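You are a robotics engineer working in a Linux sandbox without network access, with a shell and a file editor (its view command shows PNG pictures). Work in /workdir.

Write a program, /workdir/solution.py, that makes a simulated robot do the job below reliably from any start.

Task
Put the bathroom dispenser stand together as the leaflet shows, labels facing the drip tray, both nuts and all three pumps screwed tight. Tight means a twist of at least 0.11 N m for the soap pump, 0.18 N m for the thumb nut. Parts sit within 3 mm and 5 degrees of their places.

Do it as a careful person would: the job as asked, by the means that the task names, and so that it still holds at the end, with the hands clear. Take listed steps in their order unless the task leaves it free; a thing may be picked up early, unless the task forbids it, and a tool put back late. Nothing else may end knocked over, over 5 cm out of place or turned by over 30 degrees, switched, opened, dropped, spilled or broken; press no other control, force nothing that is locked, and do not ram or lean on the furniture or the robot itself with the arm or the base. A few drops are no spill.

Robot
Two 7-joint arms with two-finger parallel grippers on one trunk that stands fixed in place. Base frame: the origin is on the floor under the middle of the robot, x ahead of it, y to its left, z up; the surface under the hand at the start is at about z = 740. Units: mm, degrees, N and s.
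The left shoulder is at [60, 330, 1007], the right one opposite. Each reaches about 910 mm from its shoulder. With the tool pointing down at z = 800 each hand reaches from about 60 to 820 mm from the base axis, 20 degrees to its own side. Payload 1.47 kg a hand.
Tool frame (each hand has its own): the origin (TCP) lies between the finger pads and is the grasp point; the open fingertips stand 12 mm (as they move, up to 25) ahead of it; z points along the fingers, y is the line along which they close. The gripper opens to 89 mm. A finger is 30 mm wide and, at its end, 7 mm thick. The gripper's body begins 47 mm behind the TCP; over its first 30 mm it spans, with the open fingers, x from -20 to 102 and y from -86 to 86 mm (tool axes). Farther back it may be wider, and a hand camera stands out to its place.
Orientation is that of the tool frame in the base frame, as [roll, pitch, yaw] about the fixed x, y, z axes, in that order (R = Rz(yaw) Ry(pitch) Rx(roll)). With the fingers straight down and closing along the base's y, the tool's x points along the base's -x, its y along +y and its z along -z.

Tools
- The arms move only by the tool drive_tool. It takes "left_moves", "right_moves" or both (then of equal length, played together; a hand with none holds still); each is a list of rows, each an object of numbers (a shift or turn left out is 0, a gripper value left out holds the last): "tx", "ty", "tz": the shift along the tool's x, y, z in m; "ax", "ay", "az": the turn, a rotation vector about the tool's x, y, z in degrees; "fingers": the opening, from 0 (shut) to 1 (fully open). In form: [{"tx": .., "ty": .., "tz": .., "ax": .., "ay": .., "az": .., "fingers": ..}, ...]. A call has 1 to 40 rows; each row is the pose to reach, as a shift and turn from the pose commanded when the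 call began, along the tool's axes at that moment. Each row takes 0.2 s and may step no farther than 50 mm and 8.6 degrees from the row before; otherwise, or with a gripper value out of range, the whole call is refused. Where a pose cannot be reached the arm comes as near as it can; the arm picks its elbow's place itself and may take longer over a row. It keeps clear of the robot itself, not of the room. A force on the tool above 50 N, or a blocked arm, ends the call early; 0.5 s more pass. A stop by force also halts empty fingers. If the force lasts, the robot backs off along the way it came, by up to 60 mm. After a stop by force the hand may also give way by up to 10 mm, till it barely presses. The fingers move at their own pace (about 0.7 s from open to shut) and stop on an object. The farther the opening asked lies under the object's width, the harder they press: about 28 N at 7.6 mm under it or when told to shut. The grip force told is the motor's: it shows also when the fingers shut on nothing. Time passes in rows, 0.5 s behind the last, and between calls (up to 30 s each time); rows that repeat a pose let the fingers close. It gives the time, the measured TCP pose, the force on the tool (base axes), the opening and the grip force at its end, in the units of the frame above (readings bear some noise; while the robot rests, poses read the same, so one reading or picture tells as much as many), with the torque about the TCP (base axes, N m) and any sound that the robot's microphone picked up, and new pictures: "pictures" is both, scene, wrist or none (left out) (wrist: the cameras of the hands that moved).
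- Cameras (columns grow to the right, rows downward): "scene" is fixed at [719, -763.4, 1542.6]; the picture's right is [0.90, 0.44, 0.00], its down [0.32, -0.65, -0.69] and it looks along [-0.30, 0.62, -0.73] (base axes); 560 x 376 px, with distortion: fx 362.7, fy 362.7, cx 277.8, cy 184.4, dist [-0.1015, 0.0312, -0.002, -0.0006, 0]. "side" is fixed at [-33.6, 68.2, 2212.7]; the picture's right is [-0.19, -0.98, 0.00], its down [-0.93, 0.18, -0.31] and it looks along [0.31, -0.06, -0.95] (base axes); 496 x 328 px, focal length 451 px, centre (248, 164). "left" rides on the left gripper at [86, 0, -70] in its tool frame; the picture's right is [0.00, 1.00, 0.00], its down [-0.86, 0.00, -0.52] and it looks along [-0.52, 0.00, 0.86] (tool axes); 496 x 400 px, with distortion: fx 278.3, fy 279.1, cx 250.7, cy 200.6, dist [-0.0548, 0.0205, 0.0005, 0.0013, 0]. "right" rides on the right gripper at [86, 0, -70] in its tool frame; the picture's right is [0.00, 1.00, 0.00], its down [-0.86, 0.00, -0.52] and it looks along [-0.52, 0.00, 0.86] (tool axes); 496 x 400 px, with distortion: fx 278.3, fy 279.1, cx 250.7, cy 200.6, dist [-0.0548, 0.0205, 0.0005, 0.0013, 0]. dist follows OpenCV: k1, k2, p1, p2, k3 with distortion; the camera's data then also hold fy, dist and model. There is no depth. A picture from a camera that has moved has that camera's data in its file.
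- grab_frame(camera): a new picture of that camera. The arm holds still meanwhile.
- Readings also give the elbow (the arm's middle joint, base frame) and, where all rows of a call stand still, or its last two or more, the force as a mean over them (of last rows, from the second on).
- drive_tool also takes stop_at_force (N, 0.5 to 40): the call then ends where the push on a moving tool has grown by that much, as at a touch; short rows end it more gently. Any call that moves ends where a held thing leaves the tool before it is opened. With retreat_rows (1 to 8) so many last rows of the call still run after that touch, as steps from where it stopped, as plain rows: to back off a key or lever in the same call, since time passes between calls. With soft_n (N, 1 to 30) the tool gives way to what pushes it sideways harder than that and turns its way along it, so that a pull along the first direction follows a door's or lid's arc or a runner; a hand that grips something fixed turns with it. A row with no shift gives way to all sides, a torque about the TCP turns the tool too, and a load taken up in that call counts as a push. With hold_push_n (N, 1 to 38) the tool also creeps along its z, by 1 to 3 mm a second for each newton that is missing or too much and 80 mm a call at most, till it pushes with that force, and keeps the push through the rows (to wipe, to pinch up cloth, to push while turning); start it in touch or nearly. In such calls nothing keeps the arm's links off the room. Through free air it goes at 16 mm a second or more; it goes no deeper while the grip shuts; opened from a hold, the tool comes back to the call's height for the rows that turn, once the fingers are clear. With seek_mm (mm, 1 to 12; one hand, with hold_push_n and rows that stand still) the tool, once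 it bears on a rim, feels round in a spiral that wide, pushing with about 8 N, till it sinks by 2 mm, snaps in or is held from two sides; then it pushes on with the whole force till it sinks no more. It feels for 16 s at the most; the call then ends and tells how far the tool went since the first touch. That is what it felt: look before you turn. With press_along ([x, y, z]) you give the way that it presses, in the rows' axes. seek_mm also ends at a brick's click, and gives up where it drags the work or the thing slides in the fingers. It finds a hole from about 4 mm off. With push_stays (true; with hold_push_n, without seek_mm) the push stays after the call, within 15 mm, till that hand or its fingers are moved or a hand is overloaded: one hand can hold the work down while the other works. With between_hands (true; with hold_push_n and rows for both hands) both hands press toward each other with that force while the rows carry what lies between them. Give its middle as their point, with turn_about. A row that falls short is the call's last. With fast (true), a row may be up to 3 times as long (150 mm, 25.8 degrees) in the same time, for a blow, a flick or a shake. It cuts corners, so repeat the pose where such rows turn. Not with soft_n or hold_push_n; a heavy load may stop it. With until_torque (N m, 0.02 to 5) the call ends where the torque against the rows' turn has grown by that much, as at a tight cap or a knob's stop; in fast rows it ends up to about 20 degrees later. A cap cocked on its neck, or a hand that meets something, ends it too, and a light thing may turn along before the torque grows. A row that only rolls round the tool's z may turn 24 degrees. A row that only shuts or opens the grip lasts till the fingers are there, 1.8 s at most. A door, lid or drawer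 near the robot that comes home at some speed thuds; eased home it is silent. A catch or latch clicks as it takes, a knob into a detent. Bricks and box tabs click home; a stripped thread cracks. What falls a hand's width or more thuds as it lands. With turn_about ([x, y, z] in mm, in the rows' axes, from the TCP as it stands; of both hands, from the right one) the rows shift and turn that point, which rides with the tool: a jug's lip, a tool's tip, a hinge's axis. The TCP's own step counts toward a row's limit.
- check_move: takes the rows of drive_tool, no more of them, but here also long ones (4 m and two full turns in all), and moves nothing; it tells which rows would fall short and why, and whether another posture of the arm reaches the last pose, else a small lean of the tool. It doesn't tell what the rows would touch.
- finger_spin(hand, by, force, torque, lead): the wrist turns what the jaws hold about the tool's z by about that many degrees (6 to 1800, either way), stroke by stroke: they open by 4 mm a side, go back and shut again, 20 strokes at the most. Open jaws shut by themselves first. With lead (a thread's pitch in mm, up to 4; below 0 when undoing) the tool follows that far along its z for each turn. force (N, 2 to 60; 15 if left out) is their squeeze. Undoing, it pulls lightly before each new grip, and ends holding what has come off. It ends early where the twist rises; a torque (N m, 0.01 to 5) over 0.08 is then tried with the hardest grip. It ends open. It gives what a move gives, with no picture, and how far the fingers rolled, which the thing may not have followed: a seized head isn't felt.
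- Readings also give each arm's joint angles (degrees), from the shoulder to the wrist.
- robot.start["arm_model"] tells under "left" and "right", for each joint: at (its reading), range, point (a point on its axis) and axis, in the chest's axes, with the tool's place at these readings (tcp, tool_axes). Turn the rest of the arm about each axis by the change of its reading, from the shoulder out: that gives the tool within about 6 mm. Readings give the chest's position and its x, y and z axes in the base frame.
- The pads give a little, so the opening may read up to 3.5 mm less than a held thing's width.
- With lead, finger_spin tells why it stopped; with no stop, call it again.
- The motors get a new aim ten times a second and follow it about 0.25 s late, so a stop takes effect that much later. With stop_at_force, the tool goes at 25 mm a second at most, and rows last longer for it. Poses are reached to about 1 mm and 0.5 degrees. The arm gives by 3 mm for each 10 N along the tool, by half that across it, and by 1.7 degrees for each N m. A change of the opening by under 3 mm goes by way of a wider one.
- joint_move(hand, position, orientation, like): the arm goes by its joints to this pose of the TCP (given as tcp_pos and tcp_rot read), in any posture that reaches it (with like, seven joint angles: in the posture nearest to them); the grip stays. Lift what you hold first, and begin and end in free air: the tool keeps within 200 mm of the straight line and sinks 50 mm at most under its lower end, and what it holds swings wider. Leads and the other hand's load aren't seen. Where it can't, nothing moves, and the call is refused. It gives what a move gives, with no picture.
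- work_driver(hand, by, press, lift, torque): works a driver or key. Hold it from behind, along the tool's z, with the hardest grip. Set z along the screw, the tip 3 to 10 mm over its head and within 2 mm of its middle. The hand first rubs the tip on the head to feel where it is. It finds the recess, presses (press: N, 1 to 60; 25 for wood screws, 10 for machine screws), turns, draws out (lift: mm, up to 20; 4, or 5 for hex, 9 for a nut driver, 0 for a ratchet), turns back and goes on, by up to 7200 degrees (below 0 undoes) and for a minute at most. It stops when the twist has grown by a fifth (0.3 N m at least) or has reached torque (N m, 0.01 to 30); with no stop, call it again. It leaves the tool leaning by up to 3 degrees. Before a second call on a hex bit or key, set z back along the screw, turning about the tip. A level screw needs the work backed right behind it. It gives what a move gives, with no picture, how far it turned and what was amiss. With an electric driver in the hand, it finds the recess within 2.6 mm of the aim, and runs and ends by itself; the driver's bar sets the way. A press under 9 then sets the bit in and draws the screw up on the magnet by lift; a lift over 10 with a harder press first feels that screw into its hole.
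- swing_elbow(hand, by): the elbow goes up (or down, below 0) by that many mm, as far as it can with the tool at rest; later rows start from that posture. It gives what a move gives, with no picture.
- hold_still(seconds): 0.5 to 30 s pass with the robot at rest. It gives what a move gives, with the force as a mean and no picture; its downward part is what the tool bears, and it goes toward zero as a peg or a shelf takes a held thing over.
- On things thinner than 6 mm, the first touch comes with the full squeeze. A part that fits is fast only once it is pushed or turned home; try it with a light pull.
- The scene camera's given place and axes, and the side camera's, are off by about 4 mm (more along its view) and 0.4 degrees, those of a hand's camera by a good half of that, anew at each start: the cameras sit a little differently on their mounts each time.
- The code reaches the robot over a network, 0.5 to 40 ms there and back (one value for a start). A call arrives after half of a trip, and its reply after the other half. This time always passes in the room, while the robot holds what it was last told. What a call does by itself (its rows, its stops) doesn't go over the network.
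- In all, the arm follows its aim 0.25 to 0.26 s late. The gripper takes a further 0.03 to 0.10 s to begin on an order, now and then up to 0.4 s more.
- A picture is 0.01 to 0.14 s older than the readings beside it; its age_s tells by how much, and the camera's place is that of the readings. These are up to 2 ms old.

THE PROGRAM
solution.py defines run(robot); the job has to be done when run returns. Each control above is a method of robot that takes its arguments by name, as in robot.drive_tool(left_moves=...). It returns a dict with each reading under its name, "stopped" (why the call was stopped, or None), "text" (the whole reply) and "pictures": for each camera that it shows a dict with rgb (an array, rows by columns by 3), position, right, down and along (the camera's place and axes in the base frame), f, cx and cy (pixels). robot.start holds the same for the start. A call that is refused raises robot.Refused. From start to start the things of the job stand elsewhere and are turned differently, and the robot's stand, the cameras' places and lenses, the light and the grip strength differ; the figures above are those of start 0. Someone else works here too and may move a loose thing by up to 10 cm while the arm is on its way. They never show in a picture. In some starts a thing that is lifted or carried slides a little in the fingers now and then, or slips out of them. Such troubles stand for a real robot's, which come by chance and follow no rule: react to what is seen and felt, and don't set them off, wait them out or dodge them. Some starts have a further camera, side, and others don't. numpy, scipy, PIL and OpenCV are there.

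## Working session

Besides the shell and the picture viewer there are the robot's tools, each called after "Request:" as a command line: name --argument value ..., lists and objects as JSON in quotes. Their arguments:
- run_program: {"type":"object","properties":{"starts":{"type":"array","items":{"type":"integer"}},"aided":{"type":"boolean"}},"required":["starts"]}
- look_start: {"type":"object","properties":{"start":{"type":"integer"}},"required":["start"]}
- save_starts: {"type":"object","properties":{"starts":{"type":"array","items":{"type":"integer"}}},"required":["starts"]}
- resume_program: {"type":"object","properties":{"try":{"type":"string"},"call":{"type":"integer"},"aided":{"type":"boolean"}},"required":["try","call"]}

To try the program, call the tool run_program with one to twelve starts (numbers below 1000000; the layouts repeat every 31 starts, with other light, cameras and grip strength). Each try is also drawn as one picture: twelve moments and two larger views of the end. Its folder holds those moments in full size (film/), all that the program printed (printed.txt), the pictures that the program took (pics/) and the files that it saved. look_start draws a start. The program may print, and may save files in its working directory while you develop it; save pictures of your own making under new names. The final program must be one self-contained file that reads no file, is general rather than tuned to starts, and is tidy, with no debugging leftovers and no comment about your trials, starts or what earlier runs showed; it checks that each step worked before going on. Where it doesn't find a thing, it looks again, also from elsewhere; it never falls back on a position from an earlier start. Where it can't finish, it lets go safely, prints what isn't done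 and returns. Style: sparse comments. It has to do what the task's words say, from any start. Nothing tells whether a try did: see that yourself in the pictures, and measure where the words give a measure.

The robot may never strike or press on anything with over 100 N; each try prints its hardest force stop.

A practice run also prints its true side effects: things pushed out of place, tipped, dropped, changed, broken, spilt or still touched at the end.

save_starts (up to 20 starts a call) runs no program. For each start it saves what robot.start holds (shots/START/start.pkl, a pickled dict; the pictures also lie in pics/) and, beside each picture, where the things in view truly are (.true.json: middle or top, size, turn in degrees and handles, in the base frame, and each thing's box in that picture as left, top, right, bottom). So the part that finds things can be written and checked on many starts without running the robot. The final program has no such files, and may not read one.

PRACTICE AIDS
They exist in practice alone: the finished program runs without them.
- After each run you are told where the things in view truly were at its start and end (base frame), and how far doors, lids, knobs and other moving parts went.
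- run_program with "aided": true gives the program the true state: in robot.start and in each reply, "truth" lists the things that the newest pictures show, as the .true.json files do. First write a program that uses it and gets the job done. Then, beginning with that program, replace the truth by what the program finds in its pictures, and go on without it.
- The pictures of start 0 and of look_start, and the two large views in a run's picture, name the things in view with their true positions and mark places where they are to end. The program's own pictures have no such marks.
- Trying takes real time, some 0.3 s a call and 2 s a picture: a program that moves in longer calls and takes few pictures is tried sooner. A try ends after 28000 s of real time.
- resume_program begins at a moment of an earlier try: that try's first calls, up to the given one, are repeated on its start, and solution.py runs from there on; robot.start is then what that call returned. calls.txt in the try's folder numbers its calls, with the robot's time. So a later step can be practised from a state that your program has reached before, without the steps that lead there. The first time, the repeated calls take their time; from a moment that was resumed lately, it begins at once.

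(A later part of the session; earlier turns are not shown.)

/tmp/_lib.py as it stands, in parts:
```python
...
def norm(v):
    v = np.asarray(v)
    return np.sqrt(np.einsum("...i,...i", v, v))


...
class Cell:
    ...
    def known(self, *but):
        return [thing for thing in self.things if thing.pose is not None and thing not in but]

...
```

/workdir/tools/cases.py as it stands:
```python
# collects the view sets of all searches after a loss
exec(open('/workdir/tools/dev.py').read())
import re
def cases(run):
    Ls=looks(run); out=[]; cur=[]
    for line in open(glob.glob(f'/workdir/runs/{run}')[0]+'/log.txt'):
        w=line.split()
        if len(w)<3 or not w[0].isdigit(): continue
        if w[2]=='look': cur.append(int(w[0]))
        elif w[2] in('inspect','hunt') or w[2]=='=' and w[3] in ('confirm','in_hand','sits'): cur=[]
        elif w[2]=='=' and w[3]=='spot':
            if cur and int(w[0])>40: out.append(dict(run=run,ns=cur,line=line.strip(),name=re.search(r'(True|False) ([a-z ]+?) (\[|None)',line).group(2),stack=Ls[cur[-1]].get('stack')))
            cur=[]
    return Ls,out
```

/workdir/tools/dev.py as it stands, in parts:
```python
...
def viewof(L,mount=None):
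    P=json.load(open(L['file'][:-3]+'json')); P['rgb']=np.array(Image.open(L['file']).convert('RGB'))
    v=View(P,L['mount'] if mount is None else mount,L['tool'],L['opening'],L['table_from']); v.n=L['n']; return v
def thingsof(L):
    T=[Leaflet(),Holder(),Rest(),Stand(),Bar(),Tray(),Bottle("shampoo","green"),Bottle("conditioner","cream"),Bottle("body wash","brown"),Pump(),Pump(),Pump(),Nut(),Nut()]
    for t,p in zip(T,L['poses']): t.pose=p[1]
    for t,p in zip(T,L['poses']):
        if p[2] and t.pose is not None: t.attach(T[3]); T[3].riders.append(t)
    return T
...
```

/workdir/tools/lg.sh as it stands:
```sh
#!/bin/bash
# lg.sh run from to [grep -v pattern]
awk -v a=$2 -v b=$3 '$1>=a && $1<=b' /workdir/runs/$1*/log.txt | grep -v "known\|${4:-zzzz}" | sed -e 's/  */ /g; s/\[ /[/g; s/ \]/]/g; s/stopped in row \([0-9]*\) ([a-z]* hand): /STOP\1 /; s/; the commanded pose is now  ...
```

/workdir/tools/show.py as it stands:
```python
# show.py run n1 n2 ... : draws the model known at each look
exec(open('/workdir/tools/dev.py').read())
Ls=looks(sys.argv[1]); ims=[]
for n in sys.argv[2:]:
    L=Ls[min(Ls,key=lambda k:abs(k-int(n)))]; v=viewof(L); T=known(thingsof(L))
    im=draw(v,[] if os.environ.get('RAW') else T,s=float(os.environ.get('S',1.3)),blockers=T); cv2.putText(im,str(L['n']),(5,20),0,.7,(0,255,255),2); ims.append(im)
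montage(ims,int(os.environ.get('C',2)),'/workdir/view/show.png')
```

View /workdir/view/show.png

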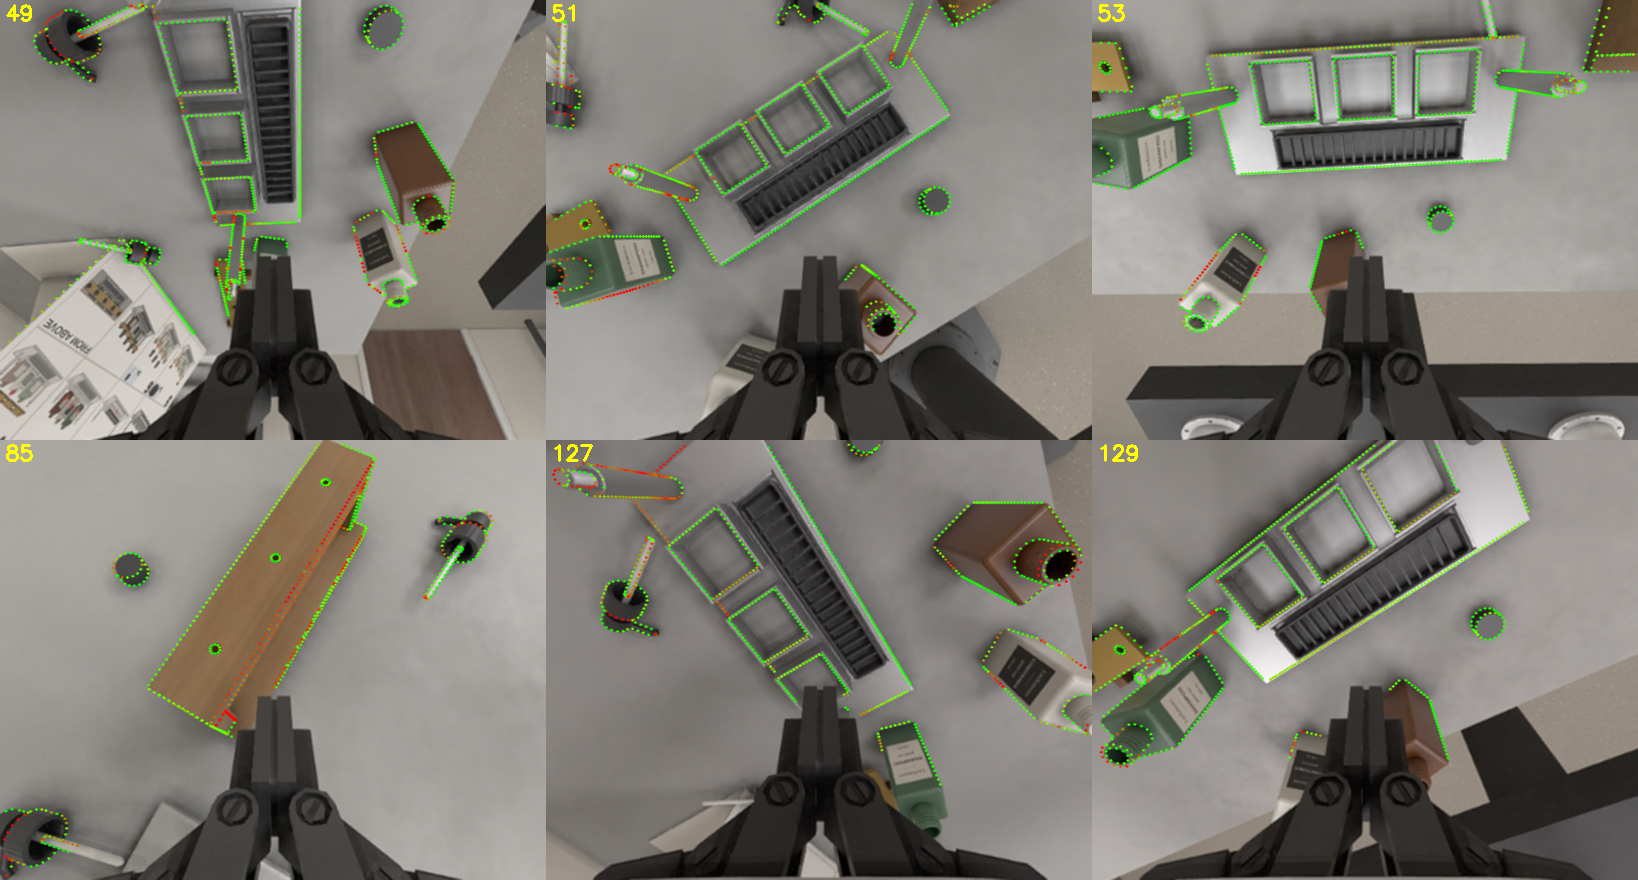

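```bash
cd /workdir && W=190 tools/lg.sh 027_start68 841 858 "edge_sup\|shade_sup\|!! [lpb]" | cut -c1-190; W=190 tools/lg.sh 027_start68 715 721 "edge_sup\|shade_sup\|!! [lpb]" | cut -c1-190;  W=190 tools/lg.sh 027_start65 437 441 "edge_sup\|shade_sup\|!! [lpb]" | cut -c1-190; C=3 S=1.1 python3 tools/show.py 027_start68 850 856 718
```

```text
 841 1755.1 look right [604.6 -194.5 1014.5]
 841 1755.1 best_fit 0.66 soap pump [534.5 -170.9 845.9] yaw69.8 | true [535.0, -168.0, 845.0] 86.0 0 err[-0.5 -2.9 0.9]
 841 1755.1 = sits True soap pump [534.5 -170.9 845.9] yaw69.8 | true [535.0, -168.0, 845.0] 86.0 0 err[-0.5 -2.9 0.9] 
 841 1755.1 = fasten cpu21
 841 1755.1 fasten
 841 1755.1 bring soap pump [506.6 -394.7 759] yaw46.6 tilt101.2 | true [506.0, -395.0, 758.0] 48.0 102 err[0.6 0.3 1]
 841 1755.1 = plan_step soap pump [506.6 -394.7 759] yaw46.6 tilt101.2 | true [506.0, -395.0, 758.0] 48.0 102 err[0.6 0.3 1] 
 842 1759.5 > r d14 [106.7 286.5 117.6 22.3 -36.6 53] @[532.9 -473.4 832.3] q[-10 38 -26 93 42 89 24] F[-1 -0.5 -0.3] T[0.04, 0.01, -0.03] w45.6
 843 1759.5 look right [561 -576.7 826.2]
 843 1759.5 = confirm True soap pump [506.6 -394.7 758.9] yaw47.1 tilt101.2 | true [506.0, -395.0, 758.0] 48.0 102 err[0.6 0.3 0.9] 
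 843 1759.5 take soap pump [506.6 -394.7 758.9] yaw47.1 tilt101.2 | true [506.0, -395.0, 758.0] 48.0 102 err[0.6 0.3 0.9] pick(right w31.6 at[-17.2 4.6 80.3] z[0.8 -0.2 -0.5] lift[0 0 45])
 844 1763.6 > r d3 [0.1 0 70 -0.3 0 0.2] {f6} @[524.6 -427.5 779.9] q[-6 39 -24 102 45 80 22] F[0.4 0 -0.2] T[0.02, -0.04, 0.0] w45.6
 845 1764.4 > r d1 [2.1 1.2 7 0 0 0] {f6} @[522.5 -425 773] q[-6 39 -24 102 45 79 22] F[0.5 -0.2 0.2] T[0.04, 0.01, 0.02] w45.6
 846 1765.8 > r d1 [0 0 0 0 0 0] @[522.8 -425 772.8] q[-6 39 -24 102 45 79 22] F[1 0.4 -0.2] T[-0.03, -0.02, 0.0] w31.5
 847 1768.2 > r d2 [-29.7 -1.7 -33.8 0 0 0] {f14} @[523.7 -425.5 816.4] q[-6 34 -24 102 43 82 25] F[-1.1 -1 0.4] T[0.01, -0.03, 0.0] w31.5
 847 1768.2 = take soap pump [507.5 -395.2 802.5] yaw47.1 tilt101.2 | true [506.0, -395.0, 758.0] 48.0 102 err[1.5 -0.2 44.5] 
 847 1768.2 put soap pump [507.5 -395.2 802.5] yaw47.1 tilt101.2 | true [506.0, -395.0, 758.0] 48.0 102 err[1.5 -0.2 44.5] grasp([-17.2 4.6 80.3] z[0.84, -0.22, -0.5]) place([534.9 -97.9 800
 848 1774.2 > r d26 [-357.7 -102.4 95.1 -3.4 101.3 5.6] @[530.5 -79.8 983.1] q[64 41 -24 73 -34 103 124] F[-0.5 0.9 -0.1] T[-0.01, 0.01, 0.0] w31.5
 849 1774.2 look right [528.5 -64.8 1089.2]
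 849 1774.2 = in_hand True soap pump [525.8 -104.2 953.2] yaw-65.8 tilt4.2 | true [524.0, -101.0, 953.0] -66.0 1 err[1.8 -3.2 0.2] [2.9 0 5.4] 
 849 1774.2 = check_stand 
 850 1777.4 > r d1 [-0.3 0.2 -0.7 0.1 -3.7 0] @[530.7 -79.7 983.8] q[63 39 -24 74 -32 101 124] F[-0.1 -1 -1.1] T[0.01, 0.0, 0.01] w31.5
 850 1777.4 lower place([534.9 -97.9 800.6] base=conditioner) False
 851 1779.0 > r d2 [-23.3 0 15.5 0 0 0] {f6} @[530 -79.6 955.1] q[63 40 -24 77 -32 98 126] F[0.5 -0.6 -0.7] T[-0.03, 0.01, -0.01] w40.3 heard: thud
 851 1779.0 DROP soap pump [530 -79.6 955.1] 0/2
 852 1780.1 > r d1 [0 0 0 0 0 0] @[530 -79.5 955.1] q[63 40 -24 77 -32 98 126] F[-0.4 0.4 -0.3] T[0.02, -0.01, -0.02] w0.0 heard: thud
 852 1780.1 !! fasten the soap pump slipped out
 853 1780.9 > r d1 [0 0 0 0 0 0] @[530 -79.5 955.1] q[63 40 -24 77 -32 98 126] F[-0.2 -0.2 0.8] T[0.0, 0.0, 0.0] w0.0
 854 1781.6 > r d1 [0 0 0 0 0 0] @[529.9 -79.5 955.1] q[63 40 -24 77 -32 98 126] F[-0.3 -0.4 0.7] T[0.02, -0.01, 0.01] w0.0
 854 1781.6 hunt soap pump None
 854 1781.6 inspect soap pump None 200
 855 1784.2 > r d8 [-88.7 114.5 -54.3 41.7 -2.5 -28.7] @[402.9 -5.3 911.2] q[79 10 -14 126 -58 66 131] F[0 0 -0.1] T[-0.01, 0.01, 0.02] w0.0
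 856 1784.2 look right [400.5 -3.3 1018.4]
 857 1788.9 > r d16 [140.4 53.3 81 -31 -54.3 89.5] @[502.8 -124.8 975.6] q[53 -6 -31 126 9 47 137] F[0.2 0 -0.3] T[-0.01, 0.01, 0.0] w0.0
 858 1788.9 look right [453.3 -211.4 1015]
 715 1525.5 > r d25 [-25.2 110.6 -204 2.1 99.5 -27.1] @[527.7 -151.3 983.5] q[35 28 10 90 -50 104 134] F[0.3 0.2 0.1] T[0.02, 0.05, 0.0] w31.9
 716 1525.5 look right [525.9 -137.2 1089.7]
 716 1525.5 = in_hand True soap pump [523 -176.3 953.8] yaw-66.0 tilt3.8 | true [522.0, -174.0, 954.0] -66.0 1 err[1 -2.3 -0.2] [3.6 0 6] 
 716 1525.5 = check_stand 
 717 1527.0 > r d1 [-0.9 0.2 -1.3 0.1 -3.8 0.1] @[527.3 -148.9 983.7] q[34 26 11 90 -48 102 133] F[0 -0.1 -0.3] T[0.03, 0.0, 0.0] w31.9
 717 1527.0 lower place([528.6 -167.7 800.6] base=shampoo) False
 718 1528.6 > r d2 [-23.3 0.1 15.6 0 0 0] {f6} @[528.2 -148.3 956.1] q[34 28 10 92 -48 99 135] F[0.6 0 -0.3] T[-0.05, -0.01, 0.0] w31.9
 719 1529.9 > r d1 [-0.9 2.9 0.2 0 0 0] {f6} @[524.9 -149 955.8] q[34 28 10 93 -48 99 135] F[0.3 -1 -0.7] T[-0.01, 0.03, 0.01] w40.4 heard: thud
 719 1529.9 DROP soap pump [524.9 -149 955.8] 0/1
 720 1531.0 > r d1 [0 0 0 0 0 0] @[524.9 -149 955.8] q[34 28 10 93 -48 99 135] F[0.8 -0.4 -1.1] T[0.01, -0.01, 0.02] w0.1
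 720 1531.0 !! fasten the soap pump slipped out
 721 1531.7 > r d1 [0 0 0 0 0 0] @[524.9 -149 955.8] q[34 28 10 93 -48 99 135] F[-0.7 -0.5 -1.1] T[0.03, -0.01, -0.01] w0.1
 437 888.2 look left [577.5 21.8 952.1]
 437 888.2 = in_hand True soap pump [643.6 129 953] yaw77.7 tilt0.5 | true [645.0, 129.0, 953.0] 78.0 0 err[-1.4 0 0] [0.4 0 0.1] cpu2
 437 888.2 = check_stand 
 437 888.2 lower place([633.2 129.7 800.6] base=shampoo) False
 438 892.1 > l d2 [25.4 -0.2 14.3 0 -0.3 0] {f6} @[626.3 115.3 958] q[54 37 -19 84 -48 80 -63] F[-0.2 0.1 0.5] T[-0.01, -0.02, -0.03] w32.1
 439 892.9 > l d1 [0 0.3 -2.2 0.2 -0.5 -0.2] {f6} @[624.9 113 959.2] q[54 37 -19 84 -49 80 -62] F[1.5 -0.3 -0.7] T[0.01, 0.02, 0.03] w32.1
 440 894.2 > l d1 [-0.2 0.1 0.3 -0.4 0.2 -0.1] {f6} @[625.2 113.3 960.4] q[54 37 -19 84 -48 80 -63] F[0.2 0 0.2] T[0.0, -0.02, 0.01] w40.7
 440 894.2 DROP soap pump [625.2 113.3 960.4] 0/1
 441 895.3 > l d1 [0 0 0 0 0 0] @[625.2 113.3 960.5] q[54 37 -19 84 -48 80 -63] F[0.1 0.1 -0.5] T[-0.03, -0.03, -0.04] w0.1
 441 895.3 !! fasten the soap pump slipped out
```

View /workdir/view/show.png

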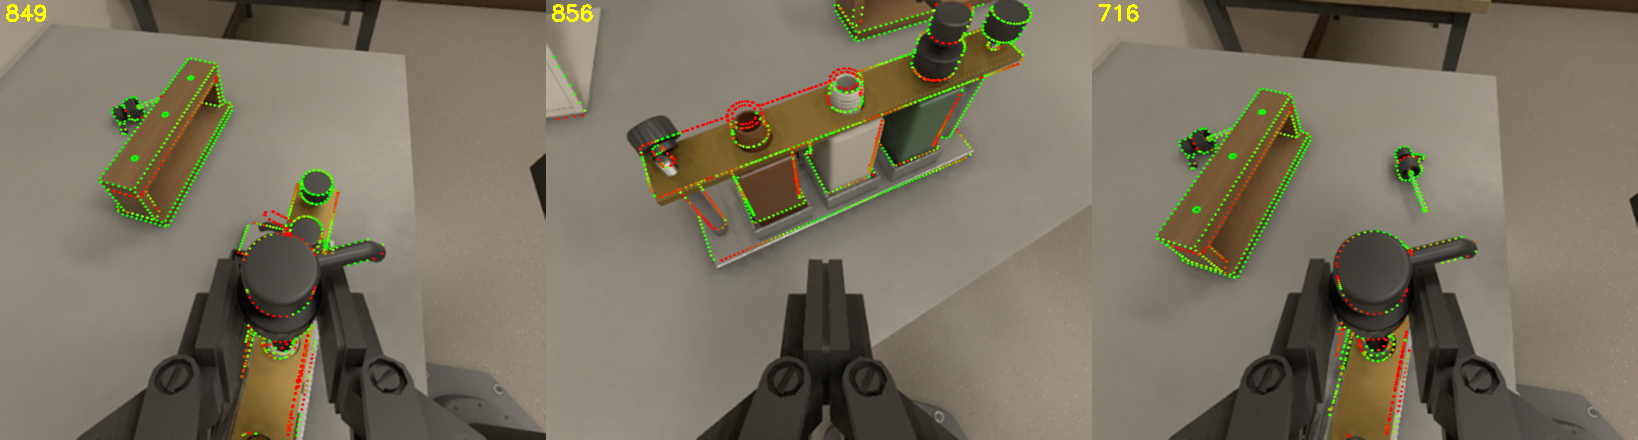

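```bash
cd /workdir && cat >> tools/cases.py <<'E'
def setup_case(Ls,c):
    L=Ls[c['ns'][-1]]; T=thingsof(L); views=[viewof(Ls[n]) for n in c['ns']]
    thing=next(t for t in T if t.name==c['name'] and t.pose is None) if any(t.name==c['name'] and t.pose is None for t in T) else None
    K=[t for t in T if t.pose is not None]
    tr={}
    for n in c['ns']:
        for u in Ls[n]['truth']:
            if c['name'] in u['name'] and not any(k.name==c['name'] and norm(k.middle-u['centre'])<14 for k in K): tr[tuple(np.round(np.array(u['centre'])/8))]=u
    return thing,views,K,list(tr.values()),L
E
cat > /tmp/list.py <<'E'
exec(open('/workdir/tools/cases.py').read())
out=[]
for run in sys.argv[1:]:
    Ls,cs=cases(run); seen=collections.Counter()
    for c in cs:
        L=Ls[c['ns'][-1]]; T=thingsof(L); K=known(T); tr={}
        for n in c['ns']:
            for u in Ls[n]['truth']:
                if c['name'] in u['name'] and not any(k.name==c['name'] and norm(k.middle-u['centre'])<14 for k in K): tr[u['name']+str(np.round(np.array(u['centre'])/8))]=u
        kind='survey' if len(c['ns'])>=7 else 'insp' if 'inspect' in c['stack'] else 'cover'
        key=(c['name'],kind,tuple(sorted(tr))); seen[key]+=1
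        if seen[key]>(2 if tr and kind!='survey' else 1): continue
        c['kind']=kind; out.append(c)
        print(len(out)-1,run[-2:],c['ns'][-1],len(c['ns']),kind,c['name'].split()[-1],[(list(map(int,u['centre'])),u['tilt']) for u in tr.values()])
pickle.dump(out,open('/workdir/view/cases27.pkl','wb'))
E
python3 /tmp/list.py 027_start65 027_start68 027_start75 027_start62 | tr -d ',' | awk '{printf "%s%s",$0,(NR%2?" || ":"\n")}'
```

```text
0 65 53 3 insp tray [([583 57 760] 0)] || 1 65 59 3 insp tray [([583 57 760] 0)]
2 65 77 8 survey tray [([583 57 760] 0)] || 3 65 85 2 cover tray [([583 57 760] 0)]
4 65 140 4 insp nut [([498 -24 749] 0)] || 5 65 196 2 cover tray [([583 57 760] 0)]
6 65 426 4 insp pump [([504 -186 752] 90)] || 7 65 451 4 insp pump [([720 309 758] 102)]
8 65 461 4 insp pump [([720 309 758] 102)] || 9 65 480 4 insp pump [([470 304 758] 102)]
10 65 488 4 insp pump [([470 304 758] 102)] || 11 65 599 3 insp pump [([482 -274 771] 102)]
12 65 608 4 insp pump [([482 -274 771] 102)] || 13 65 723 3 insp pump [([539 -293 758] 102)]
14 65 979 4 insp pump [([523 29 833] 0) ([379 -196 758] 102)] || 15 65 994 4 insp pump [([522 27 833] 0) ([379 -196 758] 102)]
16 65 1056 3 insp pump [([487 -92 761] 90) ([643 10 855] 17)] || 17 65 1077 8 survey pump [([487 -92 761] 90) ([643 10 855] 17)]
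18 65 1084 3 cover pump [([487 -92 761] 90) ([643 10 855] 17)] || 19 65 1092 3 cover pump [([487 -92 761] 90) ([643 10 855] 17)]
20 65 1108 4 insp pump [([487 -92 761] 90) ([643 10 855] 17)] || 21 68 53 4 insp tray [([430 -134 748] 0)]
22 68 59 3 insp tray [([430 -134 748] 0)] || 23 68 77 4 insp tray [([470 -122 748] 0)]
24 68 83 3 insp tray [([470 -122 748] 0)] || 25 68 152 4 insp shampoo [([521 187 762] 90)]
26 68 158 3 insp shampoo [([521 187 762] 90)] || 27 68 344 4 insp nut [([553 23 866] 28)]
28 68 374 3 insp nut [([553 26 867] 54)] || 29 68 392 8 survey nut [([553 26 867] 54)]
30 68 397 2 cover nut [([553 26 867] 54)] || 31 68 405 4 cover nut [([553 26 867] 54)]
32 68 728 3 insp pump [] || 33 68 744 3 insp pump [([505 -395 758] 102)]
34 68 860 3 insp pump [([-719 -546 18] 102)] || 35 68 879 8 survey pump [([-719 -546 18] 102)]
36 68 884 2 cover pump [([-719 -546 18] 102)] || 37 68 895 4 cover pump [([-719 -546 18] 102)]
38 68 906 3 insp pump [([-719 -546 18] 102)] || 39 68 1182 3 insp pump [([438 -67 758] 102) ([-719 -546 18] 102)]
40 68 1188 3 insp pump [([438 -67 758] 102) ([-719 -546 18] 102)] || 41 68 1221 3 insp pump [([438 10 758] 102) ([-719 -546 18] 102)]
42 68 1231 4 insp pump [([438 10 758] 102) ([-719 -546 18] 102)] || 43 68 1416 4 insp tray [([594 -113 765] 0)]
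44 68 1422 3 insp tray [([594 -113 765] 0)] || 45 68 1439 8 survey tray [([594 -113 765] 0)]
46 68 1446 2 cover tray [([594 -113 765] 0)] || 47 68 1478 2 cover tray [([594 -113 765] 0)]
48 68 1534 3 insp tray [([585 -111 765] 9)] || 49 68 1540 3 insp tray [([585 -111 765] 9)]
50 75 57 3 insp tray [([502 51 760] 0)] || 51 75 70 3 insp tray [([502 51 760] 0)]
52 75 98 8 survey tray [([502 51 760] 0)] || 53 75 107 3 cover tray [([502 51 760] 0)]
54 75 156 3 cover tray [([502 51 760] 0)] || 55 75 215 3 insp shampoo [([678 -13 762] 90)]
56 75 225 4 insp shampoo [([678 -13 762] 90)] || 57 75 326 4 insp bar [([516 144 750] 6)]
58 75 334 4 insp bar [([516 144 750] 6)] || 59 75 361 4 insp bar [([529 6 866] 6)]
60 75 749 4 insp bar [] || 61 75 777 4 insp pump []
62 75 842 8 survey pump [] || 63 75 855 3 cover pump []
64 62 58 4 insp tray [([562 -87 760] 0)] || 65 62 97 4 insp conditioner [([507 110 762] 90)]
66 62 103 3 insp conditioner [([507 110 762] 90)] || 67 62 133 4 insp conditioner [([480 28 762] 90)]
68 62 141 4 insp conditioner [([480 28 762] 90)] || 69 62 232 3 insp nut [([698 -104 871] 0)]
70 62 250 8 survey nut [([698 -104 871] 0)] || 71 62 258 3 cover nut [([698 -104 871] 0)]
72 62 267 4 cover nut [([698 -104 871] 0)] || 73 62 292 3 insp nut [([698 -104 871] 0)]
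74 62 378 4 insp nut [([468 -299 754] 90)] || 75 62 386 3 insp nut [([468 -299 754] 90)]
76 62 426 4 insp nut [([461 -186 868] 89)] || 77 62 444 8 survey nut [([461 -186 868] 89)]
78 62 452 3 cover nut [([461 -186 868] 89)] || 79 62 461 4 cover nut [([461 -186 868] 89)]
80 62 494 4 insp nut [([461 -186 868] 89)] || 81 62 888 3 insp pump [([525 -29 762] 97)]
82 62 896 4 insp pump [([525 -29 762] 97)] || 83 62 909 4 insp pump [([520 53 758] 102)]
84 62 1082 4 insp pump [([585 -132 851] 0)] || 85 62 1103 8 survey pump [([585 -132 851] 0)]
86 62 1111 3 cover pump [([585 -132 851] 0)] || 87 62 1120 4 cover pump [([585 -132 851] 0)]
88 62 1132 4 insp pump [([585 -132 851] 0) ([587 -136 851] 0)] || 89 62 1152 8 survey pump [([587 -136 851] 0)]
90 62 1159 3 cover pump [([587 -136 851] 0)] || 91 62 1169 4 cover pump [([587 -136 851] 0)]
92 62 1179 4 insp pump [([587 -136 851] 0)] || 93 62 1215 4 cover pump [([587 -136 851] 0) ([588 -137 851] 0)]
94 62 1222 3 insp pump [([588 -137 851] 0)] || 95 62 1241 8 survey pump [([588 -137 851] 0)]
96 62 1248 3 cover pump [([588 -137 851] 0)] || 97 62 1258 4 cover pump [([588 -137 851] 0)]
98 62 1277 4 insp pump [([588 -137 851] 0)] || 99 62 1505 3 insp pump [([588 -138 851] 0) ([522 -165 851] 0)]
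100 62 1524 8 survey pump [([588 -138 851] 0) ([522 -165 851] 0)] || 101 62 1531 3 cover pump [([588 -138 851] 0) ([522 -165 851] 0)]
102 62 1540 4 cover pump [([572 -101 851] 0) ([501 -107 851] 0) ([631 -90 845] 0) ([572 -100 851] 0)] || 103 62 1546 3 insp pump [([572 -100 851] 0) ([501 -107 851] 0) ([631 -90 845] 0)]
104 62 1564 8 survey pump [([572 -100 851] 0) ([501 -107 851] 0) ([631 -90 845] 0)] || 105 62 1572 3 cover pump [([572 -100 851] 0) ([501 -107 851] 0) ([631 -90 845] 0)]
106 62 1582 4 cover pump [([572 -100 851] 0) ([501 -107 851] 0) ([631 -90 845] 0)] || 107 62 1590 3 insp pump [([572 -102 851] 0) ([501 -107 851] 0) ([631 -90 845] 0) ([503 -106 856] 13) ([500 -112 851] 0)]
108 62 1607 8 survey pump [([572 -102 851] 0) ([500 -112 851] 0) ([631 -90 845] 0)] || 109 62 1614 3 cover pump [([572 -102 851] 0) ([500 -112 851] 0) ([631 -90 845] 0)]
110 62 1625 4 cover pump [([572 -102 851] 0) ([500 -112 851] 0) ([631 -90 845] 0)] || 111 62 1632 3 insp pump [([571 -104 851] 0) ([500 -113 851] 0) ([631 -89 845] 0)]
112 62 1651 8 survey pump [([571 -104 851] 0) ([500 -113 851] 0) ([631 -89 845] 0)] || 113 62 1658 3 cover pump [([571 -104 851] 0) ([500 -113 851] 0) ([631 -89 845] 0)]
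114 62 1667 4 cover pump [([571 -104 851] 0) ([500 -113 851] 0) ([631 -89 845] 0)] || 115 62 1673 3 insp pump [([571 -104 851] 0) ([500 -113 851] 0) ([631 -89 845] 0)]
116 62 1719 3 insp pump [([571 -102 851] 0) ([500 -112 851] 0) ([631 -90 845] 0) ([490 -115 851] 0)] || 117 62 1736 8 survey pump [([571 -102 851] 0) ([490 -115 851] 0) ([631 -90 845] 0)]
118 62 1739 1 insp pump [([571 -102 851] 0) ([490 -115 851] 0) ([631 -90 845] 0)] || 119 62 1745 3 cover pump [([571 -102 851] 0) ([490 -115 851] 0) ([631 -90 845] 0)]
120 62 1754 4 cover pump [([571 -102 851] 0) ([490 -115 851] 0) ([631 -90 845] 0)] || 
```

```bash
cd /workdir; ls; wc -l src/*.py; cat tools/bd.sh tools/bs.sh
```

```text
__pycache__
old
pics
runs
shots
solution.py
src
start0
tools
view
    25 src/e1.py
    26 src/e10.py
    22 src/e11.py
    18 src/e12.py
    18 src/e13.py
    17 src/e14.py
    38 src/e2.py
    10 src/e3.py
    36 src/e4.py
    31 src/e5.py
    21 src/e6.py
    11 src/e7.py
    17 src/e8.py
    26 src/e9.py
   332 src/p1_geometry.py
   135 src/p2_parts.py
   347 src/p3_fit.py
   220 src/p4_arm.py
   350 src/p5_room.py
   239 src/p6_cell.py
   447 src/p7_job.py
    77 src/x_base.py
    82 src/x_debug.py
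    72 src/x_lab.py
    41 src/x_stress.py
  2658 total
#!/bin/bash
cd /workdir; cat src/p[0-9]*.py src/x_debug.py > solution.py; python3 -m py_compile solution.py
#!/bin/bash
# bs.sh SCREW_NUTS SCREW_PUMPS tray bottle bar nut pump
cd /workdir; (cat src/p[0-9]*.py src/x_debug.py; echo "SCREW_NUTS,SCREW_PUMPS,DROP=$1,$2,dict(Tray=$3,Bottle=$4,Bar=$5,Nut=$6,Pump=$7)"; cat src/x_stress.py) > solution.py; python3 -m py_compile solution.py
```

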